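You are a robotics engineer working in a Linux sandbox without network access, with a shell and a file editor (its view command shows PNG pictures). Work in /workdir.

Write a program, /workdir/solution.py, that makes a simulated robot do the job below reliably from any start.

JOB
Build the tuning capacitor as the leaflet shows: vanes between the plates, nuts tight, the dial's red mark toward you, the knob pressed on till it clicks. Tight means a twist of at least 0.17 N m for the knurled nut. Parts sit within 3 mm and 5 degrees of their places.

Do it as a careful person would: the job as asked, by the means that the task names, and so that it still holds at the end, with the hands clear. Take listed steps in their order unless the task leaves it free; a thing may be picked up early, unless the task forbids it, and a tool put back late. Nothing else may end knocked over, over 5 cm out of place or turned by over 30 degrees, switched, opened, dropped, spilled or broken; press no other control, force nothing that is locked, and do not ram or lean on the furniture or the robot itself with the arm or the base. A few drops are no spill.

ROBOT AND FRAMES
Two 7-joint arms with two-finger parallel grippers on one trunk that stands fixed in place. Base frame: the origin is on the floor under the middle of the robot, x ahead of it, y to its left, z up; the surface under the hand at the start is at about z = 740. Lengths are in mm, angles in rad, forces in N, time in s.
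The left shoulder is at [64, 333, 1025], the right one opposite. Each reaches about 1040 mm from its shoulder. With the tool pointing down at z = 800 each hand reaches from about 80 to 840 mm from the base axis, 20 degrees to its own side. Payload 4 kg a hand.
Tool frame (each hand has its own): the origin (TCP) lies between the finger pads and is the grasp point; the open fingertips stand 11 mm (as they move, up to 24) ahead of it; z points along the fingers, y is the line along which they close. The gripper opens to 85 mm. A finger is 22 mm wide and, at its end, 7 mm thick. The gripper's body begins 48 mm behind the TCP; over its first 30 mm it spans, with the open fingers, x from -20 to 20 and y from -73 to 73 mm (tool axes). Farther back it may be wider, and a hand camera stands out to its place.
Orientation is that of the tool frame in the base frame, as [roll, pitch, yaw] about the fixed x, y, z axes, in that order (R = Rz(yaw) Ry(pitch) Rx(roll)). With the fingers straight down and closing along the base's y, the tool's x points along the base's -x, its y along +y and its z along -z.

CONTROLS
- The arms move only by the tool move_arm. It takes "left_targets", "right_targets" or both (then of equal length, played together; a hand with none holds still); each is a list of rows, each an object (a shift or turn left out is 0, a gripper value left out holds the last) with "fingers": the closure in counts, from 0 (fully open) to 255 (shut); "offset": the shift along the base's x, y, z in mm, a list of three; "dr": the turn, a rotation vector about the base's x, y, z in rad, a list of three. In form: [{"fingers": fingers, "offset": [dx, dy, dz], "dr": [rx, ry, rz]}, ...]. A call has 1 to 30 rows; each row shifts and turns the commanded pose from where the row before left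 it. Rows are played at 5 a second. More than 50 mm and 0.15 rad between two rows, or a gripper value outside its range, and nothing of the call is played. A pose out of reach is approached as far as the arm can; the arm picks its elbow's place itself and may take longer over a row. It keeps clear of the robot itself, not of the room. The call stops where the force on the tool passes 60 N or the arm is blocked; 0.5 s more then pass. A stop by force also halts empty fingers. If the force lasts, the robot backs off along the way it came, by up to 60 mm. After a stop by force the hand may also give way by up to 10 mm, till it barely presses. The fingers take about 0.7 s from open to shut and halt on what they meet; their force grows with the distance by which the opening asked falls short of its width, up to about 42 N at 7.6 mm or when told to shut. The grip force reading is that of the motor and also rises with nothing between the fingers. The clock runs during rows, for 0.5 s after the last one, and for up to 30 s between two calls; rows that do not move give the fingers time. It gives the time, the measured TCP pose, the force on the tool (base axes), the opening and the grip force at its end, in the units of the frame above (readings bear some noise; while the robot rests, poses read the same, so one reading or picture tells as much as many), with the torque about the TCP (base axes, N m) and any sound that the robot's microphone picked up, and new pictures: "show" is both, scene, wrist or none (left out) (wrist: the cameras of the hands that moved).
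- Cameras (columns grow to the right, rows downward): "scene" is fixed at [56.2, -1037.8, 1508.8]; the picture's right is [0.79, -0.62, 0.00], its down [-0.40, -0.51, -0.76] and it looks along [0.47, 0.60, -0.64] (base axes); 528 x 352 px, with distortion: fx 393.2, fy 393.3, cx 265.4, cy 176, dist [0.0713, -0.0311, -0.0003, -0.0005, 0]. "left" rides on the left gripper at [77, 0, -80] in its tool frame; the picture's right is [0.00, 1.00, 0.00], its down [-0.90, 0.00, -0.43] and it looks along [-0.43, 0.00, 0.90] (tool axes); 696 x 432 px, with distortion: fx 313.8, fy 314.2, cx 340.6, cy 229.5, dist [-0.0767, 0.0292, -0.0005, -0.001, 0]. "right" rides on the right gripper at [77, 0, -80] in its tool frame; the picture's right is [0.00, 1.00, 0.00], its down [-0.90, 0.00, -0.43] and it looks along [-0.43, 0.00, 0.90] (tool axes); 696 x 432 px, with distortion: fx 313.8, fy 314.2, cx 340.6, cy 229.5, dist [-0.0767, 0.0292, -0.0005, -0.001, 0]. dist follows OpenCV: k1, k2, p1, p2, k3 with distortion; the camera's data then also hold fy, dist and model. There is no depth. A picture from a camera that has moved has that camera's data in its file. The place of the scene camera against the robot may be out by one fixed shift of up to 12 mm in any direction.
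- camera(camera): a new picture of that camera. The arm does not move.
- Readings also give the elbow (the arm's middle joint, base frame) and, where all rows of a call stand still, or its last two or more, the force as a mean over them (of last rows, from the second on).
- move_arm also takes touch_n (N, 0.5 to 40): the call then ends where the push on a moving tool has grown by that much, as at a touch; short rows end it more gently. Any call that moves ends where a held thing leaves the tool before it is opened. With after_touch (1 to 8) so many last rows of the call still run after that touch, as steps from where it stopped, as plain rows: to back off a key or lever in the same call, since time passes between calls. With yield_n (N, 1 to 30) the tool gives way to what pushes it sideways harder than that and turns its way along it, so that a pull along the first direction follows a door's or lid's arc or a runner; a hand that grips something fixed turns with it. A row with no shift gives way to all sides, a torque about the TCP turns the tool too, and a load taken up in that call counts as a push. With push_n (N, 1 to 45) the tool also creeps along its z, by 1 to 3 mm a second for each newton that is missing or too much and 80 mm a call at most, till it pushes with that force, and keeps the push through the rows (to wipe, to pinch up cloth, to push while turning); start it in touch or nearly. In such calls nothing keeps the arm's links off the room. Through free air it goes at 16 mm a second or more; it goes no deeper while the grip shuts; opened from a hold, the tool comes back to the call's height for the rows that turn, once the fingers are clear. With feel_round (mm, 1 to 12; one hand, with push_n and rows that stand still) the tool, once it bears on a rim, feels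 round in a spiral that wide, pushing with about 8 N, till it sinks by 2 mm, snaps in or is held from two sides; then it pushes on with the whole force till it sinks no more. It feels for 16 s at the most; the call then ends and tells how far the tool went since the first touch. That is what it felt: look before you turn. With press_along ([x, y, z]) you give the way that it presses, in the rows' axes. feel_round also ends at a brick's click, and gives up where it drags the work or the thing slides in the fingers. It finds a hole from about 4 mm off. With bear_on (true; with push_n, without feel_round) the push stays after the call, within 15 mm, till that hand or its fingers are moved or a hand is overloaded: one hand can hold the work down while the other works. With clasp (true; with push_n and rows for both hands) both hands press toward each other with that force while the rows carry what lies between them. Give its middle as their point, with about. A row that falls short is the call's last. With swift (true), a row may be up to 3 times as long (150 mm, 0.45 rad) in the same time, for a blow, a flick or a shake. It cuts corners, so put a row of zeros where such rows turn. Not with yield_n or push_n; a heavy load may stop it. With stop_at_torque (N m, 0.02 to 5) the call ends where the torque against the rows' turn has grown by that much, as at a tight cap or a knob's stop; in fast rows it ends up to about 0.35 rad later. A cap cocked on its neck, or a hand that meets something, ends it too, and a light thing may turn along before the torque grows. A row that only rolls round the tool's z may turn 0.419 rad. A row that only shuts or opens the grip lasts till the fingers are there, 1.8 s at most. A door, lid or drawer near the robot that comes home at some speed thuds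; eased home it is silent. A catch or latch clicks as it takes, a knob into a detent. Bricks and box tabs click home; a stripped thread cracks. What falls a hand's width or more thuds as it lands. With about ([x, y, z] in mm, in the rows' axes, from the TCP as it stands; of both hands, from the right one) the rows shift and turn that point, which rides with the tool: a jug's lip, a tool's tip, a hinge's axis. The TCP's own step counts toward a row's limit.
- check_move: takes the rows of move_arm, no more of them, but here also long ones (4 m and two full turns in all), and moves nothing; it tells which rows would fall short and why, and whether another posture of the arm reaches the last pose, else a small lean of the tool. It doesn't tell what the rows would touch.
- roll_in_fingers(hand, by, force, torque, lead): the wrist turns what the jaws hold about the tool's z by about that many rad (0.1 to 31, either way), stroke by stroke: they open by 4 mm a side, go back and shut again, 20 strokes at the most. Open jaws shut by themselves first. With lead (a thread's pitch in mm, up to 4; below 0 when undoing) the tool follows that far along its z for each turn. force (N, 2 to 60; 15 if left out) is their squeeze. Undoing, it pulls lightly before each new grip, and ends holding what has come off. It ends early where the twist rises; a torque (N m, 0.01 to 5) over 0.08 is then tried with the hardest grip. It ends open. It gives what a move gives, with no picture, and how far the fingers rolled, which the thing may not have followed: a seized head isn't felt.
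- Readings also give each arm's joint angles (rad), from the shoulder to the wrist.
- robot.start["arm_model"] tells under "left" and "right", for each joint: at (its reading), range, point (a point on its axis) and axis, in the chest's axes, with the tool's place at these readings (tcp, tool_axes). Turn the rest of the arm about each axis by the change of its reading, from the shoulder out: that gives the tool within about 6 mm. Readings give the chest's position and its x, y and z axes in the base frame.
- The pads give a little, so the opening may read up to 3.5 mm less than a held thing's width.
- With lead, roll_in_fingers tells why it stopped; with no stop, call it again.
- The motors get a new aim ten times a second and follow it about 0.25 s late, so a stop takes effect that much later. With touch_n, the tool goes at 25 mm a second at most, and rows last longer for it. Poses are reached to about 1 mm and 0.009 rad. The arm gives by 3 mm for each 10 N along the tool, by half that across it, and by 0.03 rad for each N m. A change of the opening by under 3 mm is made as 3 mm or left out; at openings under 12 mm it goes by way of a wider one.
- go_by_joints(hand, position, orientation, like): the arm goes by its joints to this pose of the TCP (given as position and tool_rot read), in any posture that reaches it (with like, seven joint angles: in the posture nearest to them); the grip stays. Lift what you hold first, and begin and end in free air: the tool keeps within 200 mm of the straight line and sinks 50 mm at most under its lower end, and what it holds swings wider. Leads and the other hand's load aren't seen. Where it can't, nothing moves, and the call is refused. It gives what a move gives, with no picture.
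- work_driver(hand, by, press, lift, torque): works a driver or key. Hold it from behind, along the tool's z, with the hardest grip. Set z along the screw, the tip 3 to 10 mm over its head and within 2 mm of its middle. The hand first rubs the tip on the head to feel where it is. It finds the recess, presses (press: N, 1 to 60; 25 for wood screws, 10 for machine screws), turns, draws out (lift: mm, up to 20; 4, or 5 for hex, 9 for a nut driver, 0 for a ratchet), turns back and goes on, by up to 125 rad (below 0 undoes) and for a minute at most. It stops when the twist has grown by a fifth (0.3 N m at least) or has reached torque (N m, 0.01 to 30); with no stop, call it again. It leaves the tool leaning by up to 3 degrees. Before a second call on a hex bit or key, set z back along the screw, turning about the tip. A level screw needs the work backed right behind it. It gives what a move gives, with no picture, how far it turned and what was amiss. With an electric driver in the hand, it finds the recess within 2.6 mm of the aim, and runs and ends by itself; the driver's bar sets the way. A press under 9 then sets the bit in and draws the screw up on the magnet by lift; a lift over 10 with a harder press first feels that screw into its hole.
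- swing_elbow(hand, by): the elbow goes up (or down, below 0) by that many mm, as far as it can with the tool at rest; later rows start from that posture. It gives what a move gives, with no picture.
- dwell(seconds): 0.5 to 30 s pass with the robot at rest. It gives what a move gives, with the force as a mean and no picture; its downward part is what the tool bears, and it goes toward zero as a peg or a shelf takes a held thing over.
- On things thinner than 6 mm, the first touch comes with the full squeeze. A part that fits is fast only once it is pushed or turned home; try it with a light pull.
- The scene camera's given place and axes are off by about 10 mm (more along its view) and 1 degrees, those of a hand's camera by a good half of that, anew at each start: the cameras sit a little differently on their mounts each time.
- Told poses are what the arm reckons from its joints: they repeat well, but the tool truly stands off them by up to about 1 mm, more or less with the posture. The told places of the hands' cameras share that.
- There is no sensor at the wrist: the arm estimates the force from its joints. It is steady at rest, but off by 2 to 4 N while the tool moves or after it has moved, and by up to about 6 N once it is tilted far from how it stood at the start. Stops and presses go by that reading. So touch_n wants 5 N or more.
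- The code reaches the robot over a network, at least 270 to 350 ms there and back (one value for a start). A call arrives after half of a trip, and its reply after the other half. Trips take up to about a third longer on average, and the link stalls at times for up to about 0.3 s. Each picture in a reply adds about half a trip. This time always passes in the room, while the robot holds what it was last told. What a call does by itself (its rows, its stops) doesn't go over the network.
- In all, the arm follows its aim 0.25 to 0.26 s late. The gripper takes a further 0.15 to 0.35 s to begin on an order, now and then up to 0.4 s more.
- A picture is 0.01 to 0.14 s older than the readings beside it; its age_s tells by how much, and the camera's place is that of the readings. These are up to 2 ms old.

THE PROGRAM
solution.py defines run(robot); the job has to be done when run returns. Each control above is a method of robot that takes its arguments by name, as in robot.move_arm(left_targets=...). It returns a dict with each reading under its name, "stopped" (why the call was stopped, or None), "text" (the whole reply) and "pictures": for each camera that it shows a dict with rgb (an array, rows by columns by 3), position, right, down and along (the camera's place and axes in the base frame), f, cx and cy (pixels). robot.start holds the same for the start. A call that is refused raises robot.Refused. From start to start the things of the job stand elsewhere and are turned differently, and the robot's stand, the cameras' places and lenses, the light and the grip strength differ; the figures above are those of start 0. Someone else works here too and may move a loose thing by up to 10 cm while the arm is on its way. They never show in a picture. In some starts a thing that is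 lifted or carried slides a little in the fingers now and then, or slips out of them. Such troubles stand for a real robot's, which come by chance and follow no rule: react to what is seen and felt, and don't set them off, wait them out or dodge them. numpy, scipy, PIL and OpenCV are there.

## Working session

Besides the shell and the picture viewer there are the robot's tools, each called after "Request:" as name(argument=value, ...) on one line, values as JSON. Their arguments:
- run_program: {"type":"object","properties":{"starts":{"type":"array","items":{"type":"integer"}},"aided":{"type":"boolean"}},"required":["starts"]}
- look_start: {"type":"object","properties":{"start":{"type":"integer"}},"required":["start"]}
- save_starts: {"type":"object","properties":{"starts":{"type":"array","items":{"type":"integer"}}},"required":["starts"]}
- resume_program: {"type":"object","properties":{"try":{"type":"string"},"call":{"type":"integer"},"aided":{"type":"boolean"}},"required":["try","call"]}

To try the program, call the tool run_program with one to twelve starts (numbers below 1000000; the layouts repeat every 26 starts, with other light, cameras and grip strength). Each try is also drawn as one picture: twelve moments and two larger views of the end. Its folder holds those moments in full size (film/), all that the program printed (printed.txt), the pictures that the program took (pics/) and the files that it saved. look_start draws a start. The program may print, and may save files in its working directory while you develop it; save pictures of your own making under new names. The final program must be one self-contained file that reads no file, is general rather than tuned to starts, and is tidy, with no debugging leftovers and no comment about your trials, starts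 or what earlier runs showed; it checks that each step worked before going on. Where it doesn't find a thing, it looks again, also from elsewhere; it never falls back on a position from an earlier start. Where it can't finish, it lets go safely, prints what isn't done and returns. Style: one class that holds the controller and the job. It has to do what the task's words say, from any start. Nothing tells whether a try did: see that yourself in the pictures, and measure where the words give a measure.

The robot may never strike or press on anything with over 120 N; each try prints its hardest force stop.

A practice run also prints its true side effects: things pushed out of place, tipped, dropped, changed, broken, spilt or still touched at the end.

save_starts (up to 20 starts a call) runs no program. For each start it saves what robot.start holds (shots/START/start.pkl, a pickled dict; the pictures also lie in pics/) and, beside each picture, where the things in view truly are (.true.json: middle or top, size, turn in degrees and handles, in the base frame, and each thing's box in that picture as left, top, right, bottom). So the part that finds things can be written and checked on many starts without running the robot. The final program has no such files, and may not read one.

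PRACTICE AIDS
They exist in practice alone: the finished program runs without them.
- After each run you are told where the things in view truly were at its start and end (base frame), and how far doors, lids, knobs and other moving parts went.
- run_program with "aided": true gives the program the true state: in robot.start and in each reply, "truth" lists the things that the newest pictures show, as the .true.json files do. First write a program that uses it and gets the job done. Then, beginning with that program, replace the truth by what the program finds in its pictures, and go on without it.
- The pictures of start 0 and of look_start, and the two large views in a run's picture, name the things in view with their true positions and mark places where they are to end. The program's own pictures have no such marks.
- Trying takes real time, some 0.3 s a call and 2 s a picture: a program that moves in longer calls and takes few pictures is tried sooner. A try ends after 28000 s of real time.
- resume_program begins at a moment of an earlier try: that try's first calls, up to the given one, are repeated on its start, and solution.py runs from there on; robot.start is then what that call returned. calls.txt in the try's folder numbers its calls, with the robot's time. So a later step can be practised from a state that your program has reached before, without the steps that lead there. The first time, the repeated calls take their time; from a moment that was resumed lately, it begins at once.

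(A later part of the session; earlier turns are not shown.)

```bash
cd /workdir && ls && wc -l src/*.py && cat src/00_head.py src/05_init.py src/10_geom.py src/20_vision.py
```

```text
build.py
cal0.py
core.py
dev.py
explib.py
geo.py
he0.npy
m1.py
m2.py
m3.py
m4.py
mkset.py
mont.py
off.py
pics
runs
set1.pkl
shots
solution.py
src
start0
stats.py
stats2.py
t1.py
t2.py
t3.py
t4.py
t5.py
t6.py
tail_a.py
tail_survey.py
tail_x.py
tile.py
tmp
   54 src/00_head.py
   21 src/05_init.py
   75 src/10_geom.py
  160 src/20_vision.py
  121 src/30_detect.py
   91 src/40_move.py
   96 src/50_survey.py
  127 src/60_pick.py
   90 src/70_fit.py
  835 total
"""Builds the tuning capacitor on its jig with the right arm and its hand camera.

Lengths are in mm, angles in rad, poses are 4x4 matrices.  A part's frame has its origin on its
underside and, once the part is fitted, the axes of the jig: x away from the robot, z up.
"""
from types import SimpleNamespace

import cv2
import numpy as np
from scipy.spatial import cKDTree
from scipy.spatial.transform import Rotation

# A shape is a stack of layers (bottom, top, solids, cut-outs).  Each solid or cut-out is a
# rounded box (x, y, half length, half width, corner radius), so (x, y, 0, 0, r) is a disc.
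SHAPES = {
    "plate": [(8, 9, [(0, 0, 18, 45, 0)], [(-18, 0, 0, 0, 12), (0, 37, 0, 0, 3), (0, -37, 0, 0, 3)])],
    "vane": [(0, 1.2, [(0, 0, 0, 0, 27)], [(-20, 0, 20, 40, 0)]),
             (0, 8.9, [(0, 0, 0, 0, 8.9)], [(0, 0, 3.75, 3.75, 0)])],
    "bridge": [(6, 11, [(1, 0, 11, 46, 0), (-18, 0, 11, 12, 0)],
                [(-18, 0, 0, 0, 5.5), (0, 37, 0, 0, 3), (0, -37, 0, 0, 3)])],
    "nut": [(6, 16, [(0, 0, 0, 0, 12)], [(0, 0, 0, 0, 2.6)])],
    "dial": [(0, 1.6, [(0, 0, 0, 0, 22)], []),
             (1.6, 9, [(0, 0, 0, 0, 9)], [(0, 0, 3.8, 3.8, 0)])],
    "knob": [(0, 2, [(0, 0, 0, 0, 15.3)], []), (2, 18, [(0, 0, 0, 0, 13.6)], []),
             (18, 19, [(0, 0, 0, 0, 11.6)], [])],
    "jig": [(0, 10, [(7, 0, 39.8, 53.8, 1)], []), (10, 15.7, [(12, 0, 24.8, 45.8, 1)], []),
            (15.7, 28, [(0, 0, 0, 0, 7.8)], []),
            (15.7, 91, [(18, 37, 0, 0, 2.4), (18, -37, 0, 0, 2.4)], []),
            (28, 90, [(0, 0, 3.4, 3.4, 0)], []), (90, 103, [(0, 0, 0, 0, 3.05)], [])],
}
# Flat templates for the first search: height, half size, gap to the bench round it, turns in degrees.
TEMPLATES = {"plate": (9, 58, 1.5, range(0, 360, 8)), "vane": (2, 36, 1.5, range(0, 360, 8)),
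             "bridge": (11, 58, 1.5, range(0, 360, 8)), "nut": (16, 26, 3, [0]), "dial": (2, 30, 1.5, [0]),
             "knob": (9, 30, 5, [0]), "jig": (12, 80, 5, range(-40, 41, 5))}
COUNTS = {"plate": 6, "vane": 5, "bridge": 1, "nut": 2, "dial": 1, "knob": 1}
ROUND = ("nut", "knob")
# Where the fingers take a part: x, y, the fingertips' height, and the part's width there.
GRIPS = {"plate": (0, 26, 5, 36), "vane": (0, 0, 3.5, 18), "bridge": (-8.5, 0, 4.5, 41),
         "nut": (0, 0, 7.5, 24), "dial": (0, 0, 3.7, 18), "knob": (0, 0, 5, 28)}
# The height of a part's underside in the jig's frame when it first meets a post or the shaft.
ENTRY = {"plate": 91, "vane": 103, "bridge": 97, "nut": 91, "dial": 103, "knob": 103}
# The leaflet's steps: each part with its seat in the jig's frame.
STEPS = ([("vane", (0, 0, 23.5 + 4.5 * layer)) if layer % 2 else ("plate", (18, 0, 16 + 4.5 * layer))
          for layer in range(11)]
         + [("bridge", (18, 0, 70)), ("nut", (18, -37, 81)), ("nut", (18, 37, 81)),
            ("dial", (0, 0, 81)), ("knob", (0, 0, 90))])
# The gripper's body, its camera and the box opposite, as (low corner, high corner) in the tool frame.
BODY = [((-40, -40, -300), (40, 40, -85)), ((40, -24, -130), (100, 24, -74)), ((-55, -20, -130), (-28, 20, -74))]
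DOWN = np.diag([-1.0, 1.0, -1.0, 1.0])  # the tool pointing down with its camera toward the robot
SHOULDER = (60, -333, 0)                # from the chest
WRIST, REACH = 309, 728                 # from the TCP back to the wrist; from the shoulder out to it
CRUISE = 152                            # the TCP's height over the bench that clears the jig


class Builder:
    """The controller and the job."""

    def __init__(self, robot):
        self.robot = robot
        self.read(robot.start)
        self.aim = self.tool.copy()
        self.shoulder = np.add(robot.start["chest position"], SHOULDER)
        self.told_mount = np.linalg.inv(self.tool) @ self.camera_pose(robot.start["pictures"]["right"])
        self.mount = self.told_mount.copy()
        self.outlines = {kind: [self.outline(solids, cuts) for _, _, solids, cuts in layers]
                         for kind, layers in SHAPES.items()}
        self.bench = 740.0
        self.jig = None
        self.loose = []
        self.fitted = []
        self.clutter = np.empty((0, 3))

    def note(self, *words):
        pass

    # ------------------------------------------------------------------ geometry

    @staticmethod
    def pose(position=(0, 0, 0), turn=(0, 0, 0)):
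        """The pose with this position and this rotation vector."""
        matrix = np.eye(4)
        matrix[:3, :3] = cv2.Rodrigues(np.array(turn, float))[0]
        matrix[:3, 3] = position
        return matrix

    @staticmethod
    def apply(pose, points):
        return np.asarray(points, float) @ pose[:3, :3].T + pose[:3, 3]

    @staticmethod
    def heading(pose):
        return np.arctan2(-pose[0, 1], pose[1, 1])

    @staticmethod
    def distance(solids, cuts, points):
        """Signed distance of points from a layer's outline, negative within the material."""
        def nearest(boxes):
            best = np.full(points.shape[:-1], np.inf)
            for x, y, half_x, half_y, radius in boxes:
                dx, dy = abs(points[..., 0] - x) - half_x, abs(points[..., 1] - y) - half_y
                outside = np.hypot(np.maximum(dx, 0), np.maximum(dy, 0))
                best = np.minimum(best, outside + np.minimum(np.maximum(dx, dy), 0) - radius)
            return best
        return np.maximum(nearest(solids), -nearest(cuts))

    def outline(self, solids, cuts):
        """Evenly spaced points round a layer, their outward normals, and which belong to cut-outs."""
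        rows = []
        for sign, boxes in ((1, solids), (-1, cuts)):
            for x, y, half_x, half_y, radius in boxes:
                if half_x == 0:
                    angles = np.linspace(0, 2 * np.pi, max(20, int(4 * radius)), endpoint=False)
                    rows += [(x + radius * np.cos(a), y + radius * np.sin(a),
                              sign * np.cos(a), sign * np.sin(a), sign < 0) for a in angles]
                    continue
                for side in (-1, 1):
                    for t in np.linspace(1.2 - half_y, half_y - 1.2, max(5, int(half_y))):
                        rows.append((x + side * (half_x + radius), y + t, sign * side, 0, sign < 0))
                    for t in np.linspace(1.2 - half_x, half_x - 1.2, max(5, int(half_x))):
                        rows.append((x + t, y + side * (half_y + radius), 0, sign * side, sign < 0))
        rows = np.array(rows, float)
        points, normals = rows[:, :2], rows[:, 2:4]
        keep = ((self.distance(solids, cuts, points + 0.6 * normals) > 0.5)
                & (self.distance(solids, cuts, points - 0.6 * normals) < -0.5))
        return points[keep], normals[keep], rows[keep, 4] > 0

    def top_points(self, kind, pose):
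        """Points all over the tops of a shape's layers."""
        square, points = self.grid((0, 0), 60, 0, 3.0).reshape(-1, 3)[:, :2], []
        for (_, top, solids, cuts), (rim, _, _) in zip(SHAPES[kind], self.outlines[kind]):
            flat = np.vstack([rim, square[self.distance(solids, cuts, square) < 0]])
            points.append(np.column_stack([flat, np.full(len(flat), top)]))
        return self.apply(pose, np.vstack(points))

    @staticmethod
    def tip_length(opening):
        """How far the fingertips stand ahead of the TCP at this opening."""
        return float(np.interp(opening, (0, 18, 35, 52, 70, 85), (24.2, 24.2, 23.2, 20.9, 16.6, 11)))

    def gripper_boxes(self, opening):
        """The fingers, their links and the palm as boxes (low corner, high corner) in the tool frame."""
        tip, half = self.tip_length(opening), opening / 2
        finger = [(11, half, half + 7, 0, 6), (11, half, half + 13, 6, 37), (14, half, half + 30, 37, 50),
                  (18, half - 4, min(half + 39, 73), 50, 66), (20, 0, min(half + 54, 73), 66, 100)]
        boxes = []
        for half_x, inner, outer, low, high in finger:
            boxes.append(((-half_x, inner, tip - high), (half_x, outer, tip - low)))
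            boxes.append(((-half_x, -outer, tip - high), (half_x, -inner, tip - low)))
        return np.array(boxes, float)

    # ------------------------------------------------------------------ pictures

    def make_view(self, picture):
        """A picture that came with the last readings: the tool's pose, and colours relative to the blue bench."""
        self.tool[:3, :3] = self.camera_pose(picture)[:3, :3] @ self.told_mount[:3, :3].T
        rgb = picture["rgb"].astype(np.float32)
        logs = np.log(cv2.GaussianBlur(rgb, (0, 0), 0.7) + 6)
        warmth = logs[..., 0] - logs[..., 2]
        lit = logs[..., 1] > np.percentile(logs[..., 1], 30)
        warmth -= np.percentile(warmth[lit], 15) + 0.015
        bench = np.median(logs[..., 1][lit & (abs(warmth) < 0.05)])
        return SimpleNamespace(
            rgb=rgb, warmth=warmth, light=logs[..., 1] - bench, red=logs[..., 0] - logs[..., 1],
            tool=self.tool.copy(), opening=self.opening, focal=np.array([picture["f"], picture.get("fy", picture["f"])]),
            centre=np.array([picture["cx"], picture["cy"]]), dist=picture.get("dist", np.zeros(5)))

    @staticmethod
    def camera_pose(picture):
        u, _, v = np.linalg.svd(np.column_stack([picture["right"], picture["down"], picture["along"]]))
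        pose = np.eye(4)
        pose[:3, :3], pose[:3, 3] = u @ v, picture["position"]
        return pose

    def project(self, view, points, mount=None):
        """The pixels of points given in the base frame."""
        camera = view.tool @ (self.mount if mount is None else mount)
        local = (points - camera[:3, 3]) @ camera[:3, :3]
        x, y = (np.clip(local[..., i] / np.maximum(local[..., 2], 1), -1.6, 1.6) for i in (0, 1))
        k1, k2, p1, p2, k3 = view.dist
        r2 = x * x + y * y
        gain = 1 + r2 * (k1 + r2 * (k2 + r2 * k3))
        return view.centre + view.focal * np.stack([x * gain + 2 * p1 * x * y + p2 * (r2 + 2 * x * x),
                                                    y * gain + 2 * p2 * x * y + p1 * (r2 + 2 * y * y)], -1)

    @staticmethod
    def sample(image, pixels):
        """The image at a two-dimensional array of pixels."""
        return cv2.remap(image, pixels.astype(np.float32), None, cv2.INTER_CUBIC, borderMode=cv2.BORDER_REPLICATE)

    def in_sight(self, view, points, margin):
        """Which points lie within the picture and not behind the fingers."""
        pixels = self.project(view, points)
        height, width = view.warmth.shape
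        seen = (pixels.min(-1) > 5) & (pixels[..., 0] < width - 6) & (pixels[..., 1] < height - 6)
        eye = self.mount[:3, 3]
        rays = self.apply(np.linalg.inv(view.tool), points) - eye + 1e-9
        for low, high in self.gripper_boxes(view.opening):
            a, b = (low - margin - eye) / rays, (high + margin - eye) / rays
            enter, leave = np.minimum(a, b).max(-1), np.maximum(a, b).min(-1)
            seen &= (enter > leave) | (enter > 1) | (leave < 0)
        return seen

    def behind(self, view, points, kind, pose, margin):
        """Which points are hidden from the camera by a shape at this pose."""
        inverse = np.linalg.inv(pose)
        eye, local = self.apply(inverse @ view.tool, self.mount[:3, 3]), self.apply(inverse, points)
        hidden = np.zeros(len(points), bool)
        for bottom, top, solids, cuts in SHAPES[kind]:
            below = np.flatnonzero(local[:, 2] < top - 0.5)
            start = local[below]
            low = np.maximum(start[:, 2] + 0.4, bottom)
            heights = low[:, None] + (top - low)[:, None] * np.linspace(0, 1, 2 + int((top - bottom) / 2))
            share = (heights - start[:, 2:]) / (eye[2] - start[:, 2:])
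            path = start[:, None] + share[..., None] * (eye - start)[:, None]
            hidden[below] |= (self.distance(solids, cuts, path) < margin).any(1)
        return hidden

    # ------------------------------------------------------------------ fitting shapes to edges

    def model_edges(self, view, kind, pose, covers=()):
        """Points on the visible edges of a shape, with tangents and normals, in the shape's frame."""
        eye = self.apply(np.linalg.inv(pose) @ view.tool, self.mount[:3, 3])
        rows = []
        for (bottom, top, solids, _), (points, normals, cut) in zip(SHAPES[kind], self.outlines[kind]):
            tangents = normals[:, ::-1] * (-1, 1)
            flat = np.zeros((len(points), 1))
            rim = np.hstack([points, flat + top, tangents, flat, normals, flat])
            if top - bottom < 12 or kind == "knob":
                rows.append(rim)
            sight = eye[:2] - points
            flank = (sight * normals).sum(1) / (eye[2] - top) * (top - bottom)
            if kind in ("vane", "dial", "knob"):
                foot = rim[(flank > 1.5) & ~cut]
                foot[:, 2] = bottom
                rows.append(foot)
            if top - bottom >= 12:
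                for x, y, half_x, half_y, radius in solids:
                    towards = (eye[:2] - (x, y)) / np.linalg.norm(eye[:2] - (x, y))
                    for side in (-1, 1):
                        out = side * np.array([-towards[1], towards[0]])
                        edge = (x, y) + np.sign(out) * (half_x, half_y) + radius * out
                        rows.append([(*edge, z, 0, 0, 1, *out, 0) for z in np.arange(bottom + 2, top - 2, 2.0)])
        rows = np.vstack(rows)
        points = self.apply(pose, rows[:, :3])
        clear = self.apply(pose, rows[:, :3] + 0.8 * rows[:, 6:])
        seen = self.in_sight(view, points, 1.0) & ~self.behind(view, clear, kind, pose, 0.3)
        for other, place in covers:
            seen &= ~self.behind(view, points, other, place, 1.5)
        return rows[seen]

    def edge_pixels(self, view, pose, rows):
        """The pixels of model edge points and the edges' outward normals in the picture."""
        pixels, ahead, out = (self.project(view, self.apply(pose, rows[:, :3] + step))
                              for step in (0, 0.1 * rows[:, 3:6], 0.1 * rows[:, 6:]))
        normals = (ahead - pixels)[:, ::-1] * (1, -1)
        normals *= np.sign((normals * (out - pixels)).sum(1))[:, None]
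        return pixels, normals / (np.linalg.norm(normals, axis=1)[:, None] + 1e-12)

    def find_edges(self, view, pose, rows, reach):
        """Searches across each model edge for the picture's edge, up to reach pixels either way."""
        pixels, normals = self.edge_pixels(view, pose, rows)
        steps = np.arange(-reach - 2, reach + 2.1, 0.5)
        across = pixels[:, None] + steps[:, None] * normals[:, None]
        along = (normals[:, ::-1] * (1, -1))[:, None]
        profile = sum(self.sample(view.rgb, across + k * along) for k in (-1, 0, 1)) / 3
        slope = cv2.filter2D(profile, -1, np.array([[-1, -4, -5, 0, 5, 4, 1]]) / 16.0)
        strength = np.linalg.norm(slope, axis=2)[:, 3:-3]
        steps, middle = steps[4:-4], strength[:, 1:-1]
        peaks = (middle >= strength[:, :-2]) & (middle > strength[:, 2:])
        best = (np.sqrt(middle) * peaks * np.exp(-0.5 * (steps / reach) ** 2)).argmax(1)
        index = np.arange(len(rows))
        before, peak, after = (strength[index, best + k] for k in (0, 1, 2))
        shift = steps[best] + 0.25 * (after - before) / np.maximum(2 * peak - before - after, 1e-6)
        weight = peaks[index, best] * np.clip((peak - 3) / 12, 0, 1)
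        return SimpleNamespace(view=view, points=rows[:, :3], normals=normals, weight=weight,
                               pixels=pixels + np.clip(shift, -reach, reach)[:, None] * normals)

    def edge_errors(self, edges, pose, mount=None):
        pixels = self.project(edges.view, self.apply(pose, edges.points), mount)
        return ((pixels - edges.pixels) * edges.normals).sum(1)

    def solve(self, errors, spread, start, scale):
        """Robust Gauss-Newton fit of errors (pixels, weights), each unknown held near zero by its spread."""
        spread, values = np.array(spread, float), np.array(start, float)
        free = np.flatnonzero(spread > 0)
        for _ in range(5):
            error, weight = errors(values)
            jacobian = np.array([(errors(values + 1e-4 * np.eye(len(values))[i])[0] - error) / 1e-4 for i in free])
            weighted = jacobian * weight / (1 + (error / scale) ** 2)
            prior = 1 / spread[free] ** 2
            values[free] -= np.linalg.solve(weighted @ jacobian.T + np.diag(prior),
                                            weighted @ error + prior * values[free])
        return values

    def fit(self, view, kind, guess, spread, covers=(), reaches=(6, 4, 2.5, 2)):
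        """Fits a shape to a picture.  Gives its pose and the share of its edges that were found there."""
        def placed(values):
            return guess @ self.pose(values[:3], values[3:])

        values = np.zeros(6)
        for reach in reaches:
            rows = self.model_edges(view, kind, placed(values), covers)
            if len(rows) < 15:
                return guess, 0.0
            edges = self.find_edges(view, placed(values), rows, reach)
            values = self.solve(lambda v: (self.edge_errors(edges, placed(v)), edges.weight),
                                spread, values, reach / 4)
        close = abs(self.edge_errors(edges, placed(values))) < 0.8
        return placed(values), float(np.mean(close & (edges.weight > 0.15)))
```

```bash
cd /workdir && cat src/30_detect.py src/40_move.py src/50_survey.py
```

```text
    # ------------------------------------------------------------------ finding things on the bench

    @staticmethod
    def grid(centre, half, height, step=2.0):
        """A level square of points round a centre; rows run along x."""
        ticks = np.arange(-round(half / step), round(half / step) + 1) * step
        x, y = np.meshgrid(centre[0] + ticks, centre[1] + ticks, indexing="ij")
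        return np.stack([x, y, np.full_like(x, height)], -1)

    def colours(self, view, points):
        """How far the picture shows something other than bench, and brass, at these points."""
        pixels = self.project(view, points)
        warmth, light = self.sample(view.warmth, pixels), self.sample(view.light, pixels)
        solid = np.maximum((warmth - 0.04) / 0.08, (-0.9 - light) / 0.3)
        return np.clip(solid, 0, 1), np.clip((warmth - 0.55) / 0.2, 0, 1)

    def footprint(self, kind, points):
        """Signed distance from a shape as seen from above."""
        return np.min([self.distance(solids, cuts, points) for _, _, solids, cuts in SHAPES[kind]], 0)

    def contrast(self, view, kind, points, masks):
        """For each pair of masks slid over a grid: how well the first is filled by a part and the second by bench."""
        solid, brass = self.colours(view, points)
        filled = solid * {"vane": 0.85 + 0.15 * brass, "dial": 1, "jig": 1}.get(kind, 1 - brass)
        seen = self.in_sight(view, points, 4).astype(np.float32)

        def mean(image, mask):
            mask = (mask / mask.sum()).astype(np.float32)
            known = cv2.matchTemplate(seen, mask, cv2.TM_CCORR)
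            return cv2.matchTemplate(image * seen, mask, cv2.TM_CCORR) / np.maximum(known, 0.7)

        return np.array([mean(filled, inside) + mean(1 - solid, round_it) - 1 for inside, round_it in masks])

    def candidates(self, view, kind, centre, half):
        """Where a flat template of this kind matches the picture, best first."""
        level, size, gap, yaws = TEMPLATES[kind]
        yaws, square = np.radians(yaws), self.grid((0, 0), size, 0)
        away = [self.footprint(kind, self.apply(self.pose(turn=(0, 0, -yaw)), square)) for yaw in yaws]
        scores = self.contrast(view, kind, self.grid(centre, half + size, self.bench + level),
                               [(gaps < -0.5, (gaps > gap) & (gaps < gap + 5)) for gaps in away])
        best, turns, places = scores.max(0), yaws[scores.argmax(0)], self.grid(centre, half, self.bench)
        found = []
        while best.max() > 0.55 and len(found) < 12:
            cell = np.unravel_index(best.argmax(), best.shape)
            found.append(self.pose(places[cell], (0, 0, turns[cell])))
            best[np.linalg.norm(places - places[cell], axis=2) < 28] = 0
        return found

    def silhouette(self, view, kind, guess, slack):
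        """Shifts a guess by up to slack to where its silhouette stands out best.  Gives (pose, score)."""
        size = TEMPLATES[kind][1] + 14
        points = self.grid(guess[:2, 3], size, self.bench)
        inside, near, far = (self.behind(view, points.reshape(-1, 3), kind, guess, margin).reshape(points.shape[:2])
                             for margin in (-0.5, 3, 7))
        scores = self.contrast(view, kind, self.grid(guess[:2, 3], size + slack, self.bench), [(inside, far & ~near)])[0]
        cell = np.unravel_index(scores.argmax(), scores.shape)
        return self.pose(self.grid((0, 0), slack, 0)[cell]) @ guess, float(scores[cell])

    def rings(self, view, image, pose, height, radii, count=48):
        """An image's values on circles round a shape's axis, masked where they are out of sight."""
        angles = np.linspace(0, 2 * np.pi, count, endpoint=False)
        radius, angle = np.meshgrid(radii, angles, indexing="ij")
        points = self.apply(pose, np.stack([radius * np.cos(angle), radius * np.sin(angle), 0 * angle + height], -1))
        return np.ma.array(self.sample(image, self.project(view, points)), mask=~self.in_sight(view, points, 1))

    def red_mark(self, view, pose):
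        """The dial's pose turned so that its red mark points along -x, or None if no mark shows."""
        red = self.rings(view, view.red, pose, 1.6, np.arange(13, 19.1, 1), 180)
        weight = np.clip((red - np.ma.median(red)).filled(0) - 0.25, 0, 0.25).sum(0)
        if weight.sum() < 3:
            return None
        angle = np.angle(np.sum(weight * np.exp(1j * np.linspace(0, 2 * np.pi, 180, endpoint=False))))
        return pose @ self.pose(turn=(0, 0, angle - np.pi))

    def looks_right(self, view, kind, pose):
        """Tells a nut, with its hole, from the knob, with its black rim."""
        rings = [self.rings(view, view.light, pose, SHAPES[kind][-1][1], radii).compressed()
                 for radii in ((0.5, 1.2), (4.5, 6), (13, 14))]
        if not all(map(len, rings)):
            return False
        centre, face, rim = (np.percentile(ring, share) for ring, share in zip(rings, (50, 50, 25)))
        return centre < face - 0.4 if kind == "nut" else rim < face - 0.4 < centre

    def identify(self, view, kind, guess):
        """The part of this kind that lies near a guess, or None."""
        guess, score = self.silhouette(view, kind, guess, 0 if kind == "nut" else 10)
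        if kind == "dial":
            guess = self.red_mark(view, guess)
        if score < 0.5 or guess is None:
            return None
        turn = 0.15 if kind in ("plate", "vane", "bridge") else 0
        pose, quality = self.fit(view, kind, guess, (4, 4, 0.3, 0, 0, turn), self.assembly())
        if kind == "dial":
            pose = self.red_mark(view, pose)
        if pose is None or (kind in ROUND and not self.looks_right(view, kind, pose)):
            return None
        score = self.silhouette(view, kind, pose, 0)[1]
        if score < 0.7 or score + quality < (1.36 if kind in ROUND else 1.5):
            return None
        return SimpleNamespace(kind=kind, pose=pose, score=score + quality)

    def assembly(self):
        return [("jig", self.jig)] + [(part.kind, part.pose) for part in self.fitted]

    def parts_in(self, view, centre, half):
        """The loose parts that a picture shows within a square of the bench."""
        found = [self.identify(view, kind, guess) for kind in COUNTS
                 for guess in self.candidates(view, kind, centre, half)
                 if self.footprint("jig", self.apply(np.linalg.inv(self.jig), guess[:3, 3])) > 0]
        return self.distinct(sorted(filter(None, found), key=lambda part: -part.score))

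    def distinct(self, parts):
        """Keeps the first of the finds that overlap."""
        kept = []
        for part in parts:
            points = self.top_points(part.kind, part.pose)
            if all(self.footprint(other.kind, self.apply(np.linalg.inv(other.pose), points)).min() > -3
                   for other in kept):
                kept.append(part)
        return kept

    # ------------------------------------------------------------------ moving

    def read(self, reply):
        self.reply = reply
        self.opening = reply["right_gripper_width"]
        self.tool = self.pose(reply["right_position"],
                              Rotation.from_euler("xyz", reply["right_tool_rot"]).as_rotvec())

    def look(self):
        self.read(self.robot.move_arm(right_targets=[{}], show="wrist"))
        return self.make_view(self.reply["pictures"]["right"])

    def upright(self, position, yaw, lean=(0, 0)):
        """A pose of the tool pointing down, turned about the vertical and then leaned."""
        return self.pose(position, (*lean, 0)) @ self.pose(turn=(0, 0, yaw)) @ DOWN

    def azimuth(self, pose):
        return np.arctan2(pose[1, 3] - self.shoulder[1], pose[0, 3] - self.shoulder[0])

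    def coordinates(self, pose, wrist=0.0):
        """A tool pose as position, yaw and lean, with the yaw that the last joint reaches near this angle."""
        axis = np.cross((0, 0, -1), pose[:3, 2])
        lean = axis / np.sinc(np.arccos(min(1.0, -pose[2, 2])) / np.pi)
        lowest = self.azimuth(pose) + wrist
        yaw = lowest + (self.heading(self.pose(turn=-lean) @ pose) - lowest) % (2 * np.pi)
        return np.r_[pose[:3, 3], yaw, lean[:2]]

    def overreach(self, pose):
        return np.linalg.norm(self.apply(pose, (0, 0, -WRIST)) - self.shoulder) - REACH

    def reachable(self, pose, pivot=0.0):
        """The pose, leaned outward about a point pivot ahead of the TCP as far as the arm needs to reach it."""
        azimuth, point = self.azimuth(pose), self.apply(pose, (0, 0, pivot))
        step = self.pose(point, 0.01 * np.array([np.sin(azimuth), -np.cos(azimuth), 0])) @ self.pose(-point)
        for _ in range(60):
            if self.overreach(pose) > 0:
                pose = step @ pose
        return pose

    def shifted(self, pose, up):
        return self.pose((0, 0, up)) @ pose

    def play(self, rows, **options):
        """Plays rows.  Tells whether they ran to their end."""
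        for first in range(0, len(rows), 30):
            self.read(self.robot.move_arm(right_targets=rows[first:first + 30], **options))
            if self.reply["stopped"]:
                self.aim = self.tool.copy()
                return False
        return True

    def move(self, *targets, step=40, opening=None, free=True, **options):
        """Goes through poses along straight lines.  Tells whether it got to the last one.

        In free air the readings also correct what is known of the pose that the arm aims at.
        """
        here = self.coordinates(self.aim, self.reply["right_joint angles"][6])
        last, rows = self.aim, []
        for target in targets:
            way = self.coordinates(target) - here
            turn = abs(way[3]) + np.linalg.norm(way[4:])
            count = int(np.ceil(max(np.linalg.norm(way[:3]) / step, turn / min(0.14, step / 100), 1)))
            for point in np.linspace(here, here + way, count + 1)[1:]:
                pose = self.upright(point[:3], point[3], point[4:])
                rows.append({"offset": (pose - last)[:3, 3].tolist(),
                             "dr": Rotation.from_matrix(pose[:3, :3] @ last[:3, :3].T).as_rotvec().tolist()})
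                last = pose
            here = here + way
        if opening is not None:
            rows[0]["fingers"] = self.closure(opening)
        self.aim = last
        if not self.play(rows, **options):
            return False
        if free:
            error = np.linalg.inv(self.aim) @ self.tool
            self.aim = self.aim @ self.pose(0.4 * error[:3, 3], 0.6 * Rotation.from_matrix(error[:3, :3]).as_rotvec())
        return True

    def travel(self, target, **options):
        """Goes up, across above the jig's height, and down to a pose."""
        ends = [self.reachable(self.shifted(pose, max(0, self.bench + CRUISE - pose[2, 3])))
                for pose in (self.aim, target)]
        return self.move(*ends, self.reachable(target), **options)

    @staticmethod
    def closure(opening):
        return int(round(np.interp(opening, (0, 18.4, 28.1, 35.1, 52.2, 85), (255, 200, 170, 150, 100, 0))))

    def fingers(self, opening):
        self.play([{"fingers": self.closure(opening)}, {}, {}])

    # ------------------------------------------------------------------ getting to know the bench

    def viewpoint(self, centre, yaw, span, lean=(0, 0)):
        """The tool pose that has a point in the middle of the picture, span away from the camera."""
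        pose = self.upright((0, 0, 0), np.radians(yaw), np.radians(lean))
        pose[:3, 3] = centre - self.apply(pose @ self.mount, (0, 0, span))
        return pose

    def jig_in(self, view, centre, half):
        """The jig's pose as one picture shows it, or None."""
        for guess in self.candidates(view, "jig", centre, half)[:3]:
            pose, quality = self.fit(view, "jig", guess, (5, 5, 5, 0.015, 0.015, 0.1))
            if quality > 0.4:
                return pose
        return None

    def find_jig(self):
        view = self.look()
        for side in (0, -150, 150, -300, 300, None):
            self.jig = self.jig_in(view, view.tool[:2, 3] + (100, 0), 300)
            if self.jig is not None or side is None:
                return self.jig is not None
            self.travel(self.upright(self.shoulder * (1, 1, 0) + (400, side - 100, self.bench + 280), np.pi / 2))
            view = self.look()

    def calibrate(self):
        """Looks at the jig from all round and finds both its pose and how the camera sits on the hand."""
        views, poses = [], []
        for yaw, span, lean in ((20, 330, (0, 0)), (90, 250, (0, 0)), (90, 290, (-24, 0)), (100, 290, (18, 0)),
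                                (180, 270, (0, 0)), (270, 250, (0, 0)), (270, 290, (24, 0)), (260, 290, (-18, 0))):
            self.travel(self.viewpoint(self.apply(self.jig, (8, 0, 15)), yaw, span, lean), opening=85)
            view = self.look()
            pose = self.jig_in(view, self.jig[:2, 3], 40)
            if pose is not None:
                views.append(view)
                poses.append(pose)
        return len(views) >= 5 and self.adjust(views, poses)

    def adjust(self, views, poses):
        """Fits the jig's pose and the camera's mount to all pictures at once.  Tells whether they agree."""
        level = self.pose((*np.mean(poses, 0)[:2, 3], self.bench), (0, 0, self.heading(np.mean(poses, 0))))

        def unpack(values):
            return level @ self.pose(values[:3], (0, 0, values[3])), self.told_mount @ self.pose(values[4:7], values[7:])

        def errors(values):
            jig, mount = unpack(values)
            return (np.concatenate([self.edge_errors(edges, jig, mount) for edges in found]),
                    np.concatenate([edges.weight for edges in found]) / 30)

        values = np.zeros(10)
        for reach, scale in ((2, 20), (3, 1), (2, 0.5)):
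            found = [self.find_edges(view, pose, self.model_edges(view, "jig", pose), reach)
                     for view, pose in zip(views, poses)]
            values = self.solve(errors, (20, 20, 5, 0.1, 8, 8, 8, 0.03, 0.03, 0.03), values, scale)
            self.jig, self.mount = unpack(values)
            poses = [self.jig] * len(views)
        self.bench = self.jig[2, 3]
        error, weight = errors(values)
        self.note("calibrated", len(views), values, self.jig, np.median(abs(error[weight > 0.01])))
        return np.median(abs(error[weight > 0.01])) < 0.6

    def missing(self):
        kinds = [part.kind for part in self.loose + self.fitted]
        return [kind for kind, count in COUNTS.items() if kinds.count(kind) < count]

    def survey(self):
        """Finds the loose parts round the jig, and whatever else stands on the bench."""
        self.loose, views = [], []
        stations = [(90, 0, 140), (90, 0, -30), (90, 0, -200), (90, 0, -370), (270, -20, -170), (270, -20, 60),
                    (270, -20, 290), (90, -140, 100), (90, -140, -100), (90, -140, -300)]
        for yaw, ahead, side in stations:
            station = self.upright((0, 0, 0), np.radians(yaw))
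            station[:3, 3] = self.jig[:3, 3] + (ahead, side, 300) - self.apply(station, self.mount[:3, 3])
            self.travel(station, opening=85)
            views.append(self.look())
            centre = self.apply(views[-1].tool @ self.mount, (0, 0, 330))
            found = self.loose + self.parts_in(views[-1], centre, 280)
            self.loose = self.distinct(sorted(found, key=lambda part: -part.score))
            if len(views) >= 4 and not self.missing():
                break
        self.map_clutter(views)
        self.note("survey", len(views), self.missing(), len(self.loose))

    def map_clutter(self, views):
        """Takes what is neither bench nor part to rise from its edge as steeply as the leaflet does."""
        points = self.grid(self.jig[:2, 3], 520, self.bench, 4.0)
        covered = np.ones(points.shape[:2], bool)
        for view in views:
            covered &= (self.colours(view, points)[0] > 0.5) | ~self.in_sight(view, points, 4)
        for kind, pose in [("jig", self.jig)] + [(part.kind, part.pose) for part in self.loose]:
            covered &= self.footprint(kind, self.apply(np.linalg.inv(pose), points)) > 6
        covered = cv2.morphologyEx(covered.astype(np.uint8), cv2.MORPH_OPEN, np.ones((4, 4), np.uint8))
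        points[..., 2] += 6 + 2.1 * 4 * cv2.distanceTransform(covered, cv2.DIST_L2, 5)
        self.clutter = points[covered > 0]
```

```bash
cd /workdir && cat src/60_pick.py src/70_fit.py build.py dev.py tail_a.py off.py
```

```text
    # ------------------------------------------------------------------ picking

    def obstacles(self, but=None):
        things = self.assembly() + [(part.kind, part.pose) for part in self.loose if part is not but]
        return np.vstack([self.clutter] + [self.top_points(kind, pose) for kind, pose in things])

    def clearance(self, tool, opening, points):
        """How near the hand comes to these points on its way down to a pose."""
        local = self.apply(np.linalg.inv(tool), points)
        local = local[np.hypot(local[:, 0], local[:, 1]) < 125, None]
        low, high = np.vstack([self.gripper_boxes(opening), BODY]).transpose(1, 0, 2)
        return float(np.maximum((local - high).max(-1), (low - local)[..., :2].max(-1)).min(initial=50))

    def grasp(self, part, points, any_way=False):
        """The best pose of the tool for taking a part, with its clearance, lean and merit.

        Unless any way will do, the fingers close along the part's x, so that they pass the posts later.
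        """
        x, y, tip, width = GRIPS[part.kind]
        turns = (0,) if y or x else range(-90, 90, 10) if any_way or part.kind in ROUND else range(-20, 21, 10)
        length, options = self.tip_length(width), []
        for side in (1, -1):
            for turn in turns:
                upright = part.pose @ self.upright((x, side * y, tip + length), np.radians(90 * side + turn))
                wrist = self.coordinates(upright)[3] - self.azimuth(upright)
                tool = self.reachable(upright, length)
                lean = float(np.hypot(*tool[:2, 2]))
                tool = self.shifted(tool, 11 * abs(tool[2, 0]) + (width / 2 + 12) * abs(tool[2, 1]))
                room = self.clearance(tool, width + 9, points)
                merit = min(room, 7) - 80 * abs(tool[2, 1]) - 0.02 * abs(turn) - 0.1 * (side < 0)
                if 0.5 < wrist < 2 * np.pi - 0.5:
                    options.append(SimpleNamespace(part=part, tool=tool, room=room, lean=lean, merit=merit))
        return max(options, key=lambda option: option.merit)

    def plan(self, part):
        """The grasp for fitting a part, or else one that will do for bringing it to a better place."""
        points = self.obstacles(part)
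        grasp = self.grasp(part, points)
        grasp.direct = grasp.lean < 0.015 and grasp.room > 1.5
        if not grasp.direct:
            other = self.grasp(part, points, any_way=True)
            other.direct = False
            if grasp.lean >= 0.015 or other.room > grasp.room + 1:
                return other
            grasp.direct = True
        return grasp

    def choose(self, kind):
        """The grasp of the part to take next: one with room round it, and near the jig before the stack grows."""
        return max((self.plan(part) for part in self.loose if part.kind == kind), default=None,
                   key=lambda grasp: min(grasp.room, 4) - np.linalg.norm((grasp.part.pose - self.jig)[:2, 3]) / 100)

    def approach(self, grasp):
        """Goes above a part and looks again.  Gives the part as it lies now, or None if it is gone."""
        part = grasp.part
        if not self.travel(self.shifted(grasp.tool, 45), opening=GRIPS[part.kind][3] + 9):
            return None
        view = self.look()
        fresh = self.identify(view, part.kind, part.pose)
        others = [other for other in self.loose if other is not part]
        self.loose = self.distinct([fresh] * bool(fresh) + self.parts_in(view, part.pose[:2, 3], 120) + others)
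        self.note("approach", part.kind, part.pose, fresh and fresh.pose, fresh and fresh.score, grasp.room, grasp.lean, len(self.loose))
        return fresh

    def holds(self, kind):
        return abs(self.opening - GRIPS[kind][3]) < 3.6

    def take(self, grasp):
        """Grips a part and lifts it a little.  Gives its pose in the tool frame, or None."""
        part = grasp.part
        self.move(self.reachable(self.shifted(grasp.tool, 26)))
        held = None
        if self.move(self.shifted(grasp.tool, 8), step=5, touch_n=8):
            if self.move(grasp.tool, step=3, touch_n=8):
                held = np.linalg.inv(self.tool) @ part.pose
                self.fingers(0)
        self.note("take", part.kind, held, self.opening, np.linalg.inv(grasp.tool) @ self.tool)
        if held is None or not self.holds(part.kind):
            self.fingers(GRIPS[part.kind][3] + 9)
            held = None
        else:
            self.loose = [other for other in self.loose if other is not part]
        self.move(self.reachable(self.shifted(self.aim, 25)), step=10)
        return held

    def free_place(self, part):
        """A place within easy reach with bare bench round it, as near to the part as may be."""
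        places = self.grid(self.jig[:2, 3], 400, self.bench, 20.0).reshape(-1, 3)
        places = places[abs(np.linalg.norm((places - self.shoulder)[:, :2], axis=1) - 530) < 130]
        room = cKDTree(self.obstacles(part)[:, :2]).query(places[:, :2])[0]
        room = np.minimum(room, np.linalg.norm(places - self.jig[:3, 3], axis=1) - 80)
        return places[np.argmax(np.minimum(room, 60) - np.linalg.norm(places - part.pose[:3, 3], axis=1) / 20)]

    def set_down(self, part, held):
        """Puts the held part on a free place of the bench."""
        part.pose = self.pose(self.free_place(part), (0, 0, self.heading(part.pose)))
        tool = part.pose @ np.linalg.inv(held)
        if self.travel(self.shifted(tool, 25)):
            self.move(self.shifted(tool, 0.3), step=2.5, touch_n=6)
        self.fingers(GRIPS[part.kind][3] + 9)
        self.move(self.shifted(self.aim, 30), step=10)
        self.loose.append(part)

    def pick(self, kind):
        """Takes a part of this kind, gripped as it is to be fitted.  Gives its pose in the tool frame."""
        surveys = 0
        for _ in range(14):
            grasp = self.choose(kind)
            if grasp is None:
                surveys += 1
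                if surveys > 2:
                    break
                self.survey()
                continue
            part = self.approach(grasp)
            if part is None:
                continue
            grasp = self.plan(part)
            if np.linalg.norm((grasp.tool - self.aim)[:2, 3]) > 20 or (grasp.tool[:3, 0] @ self.aim[:3, 0]) < 0.85:
                continue
            held = self.take(grasp)
            if held is not None and grasp.direct:
                return held
            if held is not None:
                self.set_down(part, held)
        raise RuntimeError(f"no {kind} could be found and picked up")

    # ------------------------------------------------------------------ fitting the parts

    def in_hand(self, view, kind, held):
        """The held part's pose in the tool frame as a picture shows it, or None."""
        spread = (1, 3, 1, 0.06, 0.06, 0.02) if kind in ("plate", "bridge") else (1, 2, 1, 0.06, 0.03, 0.15)
        best, most = None, 0.45
        for across, along in ((0, 0), (2.5, 0), (-2.5, 0), (5, 0), (-5, 0), (0, 3), (0, -3)):
            pose, quality = self.fit(view, kind, view.tool @ self.pose((across, 0, along)) @ held, spread,
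                                     self.assembly()[:1], reaches=(7, 5, 3, 2))
            if quality > most:
                best, most = np.linalg.inv(view.tool) @ pose, quality
            if most > 0.85:
                break
        self.note("in hand", kind, most, best is not None and np.linalg.inv(held) @ best)
        return best

    def jig_behind(self, view, kind, held):
        """The jig's pose as this picture shows it, past the held part and the stack."""
        covers = self.assembly()[1:] + [(kind, view.tool @ held)]
        pose, quality = self.fit(view, "jig", self.jig, (0.3, 0.3, 0, 0, 0, 0.002), covers, reaches=(2.5, 2))
        self.note("jig", quality, np.linalg.inv(self.jig) @ pose)
        return pose if quality > 0.4 else self.jig

    def height(self, held):
        return (self.tool @ held)[2, 3] - self.bench

    def align(self, kind, held, seat):
        """Brings the held part just above its post or shaft.  Gives its pose in the tool frame."""
        def over(jig, gap):
            return jig @ self.pose((*seat[:2], ENTRY[kind] + gap)) @ np.linalg.inv(held)

        if not self.move(over(self.jig, 8), step=20):
            return None
        view = self.look()
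        held = self.in_hand(view, kind, held)
        if held is None:
            return None
        jig = self.jig_behind(view, kind, held)
        self.move(over(jig, 5), step=5)
        self.move(over(jig, 1.5), step=3)
        self.note("aligned", np.linalg.inv(over(jig, 1.5)) @ self.tool)
        return held

    def circle(self, radius):
        """Bears down lightly and goes round in a small spiral, so that a caught hole finds its post."""
        turns = np.arange(1, 25)
        radii = radius * np.minimum(np.minimum(turns / 12 + 0.2, 1), (24 - turns) / 2)
        offsets = np.column_stack([radii * np.cos(0.85 * turns), radii * np.sin(0.85 * turns), -0.7 - turns / 24])
        self.move(*(self.pose(offset) @ self.aim for offset in offsets), free=False)

    def lower(self, held, height, step, touch, radii=(0.9, 1.2, 1.6, 2.2)):
        """Lowers the held part to this height, easing it past what it catches on.  Tells whether it got there."""
        for radius in (*radii, None):
            self.move(self.shifted(self.aim, self.bench + height - (self.aim @ held)[2, 3]),
                      step=step, touch_n=touch, free=False)
            self.note("lowered", self.height(held), np.linalg.inv(self.jig) @ self.tool @ held)
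            if self.height(held) < height + 1.5 or radius is None:
                break
            self.move(self.shifted(self.aim, (self.tool - self.aim)[2, 3]), free=False)
            self.circle(radius)
        return self.height(held) < height + 1.5

    def stack(self, kind, held, seat):
        """Threads a plate, a vane, the bridge or the dial on and lets it go at its seat."""
        self.travel(self.jig @ self.pose((*seat[:2], ENTRY[kind] + 15)) @ np.linalg.inv(held))
        for _ in range(4):
            held = self.align(kind, held, seat)
            if held is None:
                return False
            self.lower(held, 82.5, 1.5, 6)
            held = self.in_hand(self.look(), kind, held)
            self.note("threaded", self.height(held), np.linalg.inv(self.jig) @ self.tool @ held)
            if self.height(held) < 85:
                break
            self.move(self.shifted(self.aim, ENTRY[kind] + 6 - self.height(held)), step=5, free=False)
        else:
            return False
        self.move(self.pose((*(self.tool - self.aim)[:2, 3], 0)) @ self.aim, free=False)
        self.lower(held, max(seat[2] + 1, 19 if kind == "plate" else 31.5), 4, 12, (0.6, 0.9))
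        self.fingers(GRIPS[kind][3] + 7)
        self.move(self.shifted(self.aim, self.bench + 140 - self.aim[2, 3]), step=15)
        return True

    def seated(self, kind, seat):
        view = self.look()
        pose, quality = self.fit(view, kind, self.jig @ self.pose(seat), (1, 1, 2, 0.03, 0.03, 0.05),
                                 self.assembly(), reaches=(3, 2, 2))
        self.note("seated", kind, quality, np.linalg.inv(self.jig @ self.pose(seat)) @ pose)
        return True

import glob,sys,os
# build.py [dev-tail]  -> solution.py ; always writes core.py for offline use
fs=sorted(glob.glob('src/[0-9]*.py'))
txt=''
for f in fs:
    t=open(f).read()
    if f.endswith('10_geom.py') and not os.path.exists('src/05_init.py'): txt+='class Builder:\n'
    txt+=t
open('core.py','w').write(txt)
if len(sys.argv)>1:
    if sys.argv[1]!='final': txt+='\n\n'+''.join(open(a).read() for a in sys.argv[1:])
    open('solution.py','w').write(txt)
import pickle, time
np.set_printoptions(suppress=True, linewidth=220, precision=2)
def pv(T): return np.r_[T[:3,3].round(2),np.degrees(Rotation.from_matrix(T[:3,:3]).as_rotvec()).round(2)]
def fm(w):
    if isinstance(w,np.ndarray): return str(pv(w) if w.shape==(4,4) else w)
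    if isinstance(w,(list,tuple)): return '('+' '.join(fm(x) for x in w)+')'
    if isinstance(w,float): return '%.2f'%w
    return str(w)
class Dev(Builder):
    n=0; calls=0
    def note(self,*w): print('[%d t%.0f]'%(self.calls,self.reply['t']),*[fm(x) for x in w])
    def read(self,r):
        super().read(r)
        if hasattr(self,'aim'):
            self.calls+=1
            x=[l for l in r['text'].split('\n') if not l.startswith(('left_','right_','chest','t:','right joints','left joints'))]
            x=[l for l in x if l.strip()]
            x=[l for l in x if l!=r['stopped']]; st=(r['stopped'] or '').replace("the force on the tool changed by as much as was asked; the commanded pose now lies on the row's line, as far along as the tool got",'TOUCH').replace(' (right hand)','')
            if st or x: self.note('   >',st,x,'F',r['right_contact_force'],'M',r['right_moment'],'w',self.opening,'z %.1f'%(self.tool[2,3]-self.bench))
    def make_view(self,pic):
        pickle.dump((pic,{k:v for k,v in self.reply.items() if k!='pictures'},{k:v for k,v in self.__dict__.items() if k not in('robot','reply','outlines','clutter')}),open('v%03d.pkl'%self.calls,'wb'))
        return super().make_view(pic)
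    def save(self,name):
        pickle.dump({k:v for k,v in self.__dict__.items() if k not in('robot','reply','outlines')},open(name,'wb'))


def run(robot):
    b=Dev(robot)
    robot.move_arm(left_targets=[{"offset":[0,36,0]}]*5); b.calls+=1
    b.find_jig()
    b.calibrate()
    b.survey(); b.save('state.pkl')
    for kind,seat in STEPS[:12]:
        held=b.pick(kind)
        if not b.stack(kind,held,seat): return
        b.seated(kind,seat)
        b.fitted.append(SimpleNamespace(kind=kind,pose=b.jig@b.pose(seat)))
        b.save('state%d.pkl'%b.calls)
import pickle,numpy as np,cv2,glob,json
from core import *
import core
inv=np.linalg.inv
def mk(start=0,he=None):
    b=Builder.__new__(Builder); st=pickle.load(open(f'shots/{start}/start.pkl','rb'))
    T=np.eye(4); T[:3,:3]=Rotation.from_euler('xyz',st['right_tool_rot']).as_matrix(); T[:3,3]=st['right_position']
    b.told_mount=inv(T)@b.camera_pose(st['pictures']['right']); b.mount=b.told_mount.copy()
    if he is not None: b.mount=b.told_mount@b.pose(he[:3],he[3:])
    b.outlines={k:[b.outline(s,c) for _,_,s,c in L] for k,L in SHAPES.items()}
    b.bench=740.; b.st=st
    return b
def lv(b,f):
    pic,r=pickle.load(open(f,'rb')); return b.make_view(pic,r['right_gripper_width'])
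def draw(b,v,items,sc=4,size=(150,110),ctr=None):
    px=[];ed=[]
    for kind,pose,*cov in items:
        rows=b.model_edges(v,kind,pose,cov[0] if cov else ())
        if len(rows)==0: continue
        px.append(b.edge_pixels(v,pose,rows)[0]); e=b.find_edges(v,pose,rows,2); ed.append(e.pixels[e.weight>.15])
    px=np.vstack(px) if px else np.array([[340,300.]]); ed=np.vstack(ed) if ed else px
    c=(px.min(0)+px.max(0))/2 if ctr is None else np.array(ctr); o=np.round(c-np.array(size)/2)
    M=np.array([[sc,0,-o[0]*sc+(sc-1)/2],[0,sc,-o[1]*sc+(sc-1)/2]])
    im=cv2.warpAffine(((v.rgb/255)**.8*255).astype(np.uint8),M,(int(size[0]*sc),int(size[1]*sc)),flags=cv2.INTER_CUBIC)
    for P,col in((ed,(255,0,255)),(px,(0,255,0))):
        for p in P@M[:,:2].T+M[:,2]: cv2.circle(im,(int(p[0]*8),int(p[1]*8)),8,col,-1,cv2.LINE_AA,3)
    return im[::-1,::-1]
def sheet(ims,nc,f='tmp/a.png'):
    ims=list(ims)
    while len(ims)%nc: ims.append(ims[0]*0)
    cv2.imwrite(f,np.vstack([np.hstack(ims[i:i+nc]) for i in range(0,len(ims),nc)])[...,::-1])
def txt(im,s):
    im=np.ascontiguousarray(im); cv2.putText(im,s,(3,16),0,.5,(255,255,0),1,cv2.LINE_AA); return im
def pv(T): return np.r_[T[:3,3].round(2),np.degrees(Rotation.from_matrix(T[:3,:3]).as_rotvec()).round(2)]
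np.set_printoptions(suppress=True,linewidth=200)
def lb(f):
    pic,r,d=pickle.load(open(f,'rb')); b=Builder.__new__(Builder); b.__dict__.update(d); b.reply=r
    b.outlines={k:[b.outline(s,c) for _,_,s,c in L] for k,L in SHAPES.items()}; b.clutter=np.empty((0,3))
    return b,b.make_view(pic)
def full(v,g=.8): return np.ascontiguousarray(((v.rgb/255)**g*255).astype(np.uint8)[::-1,::-1])
```

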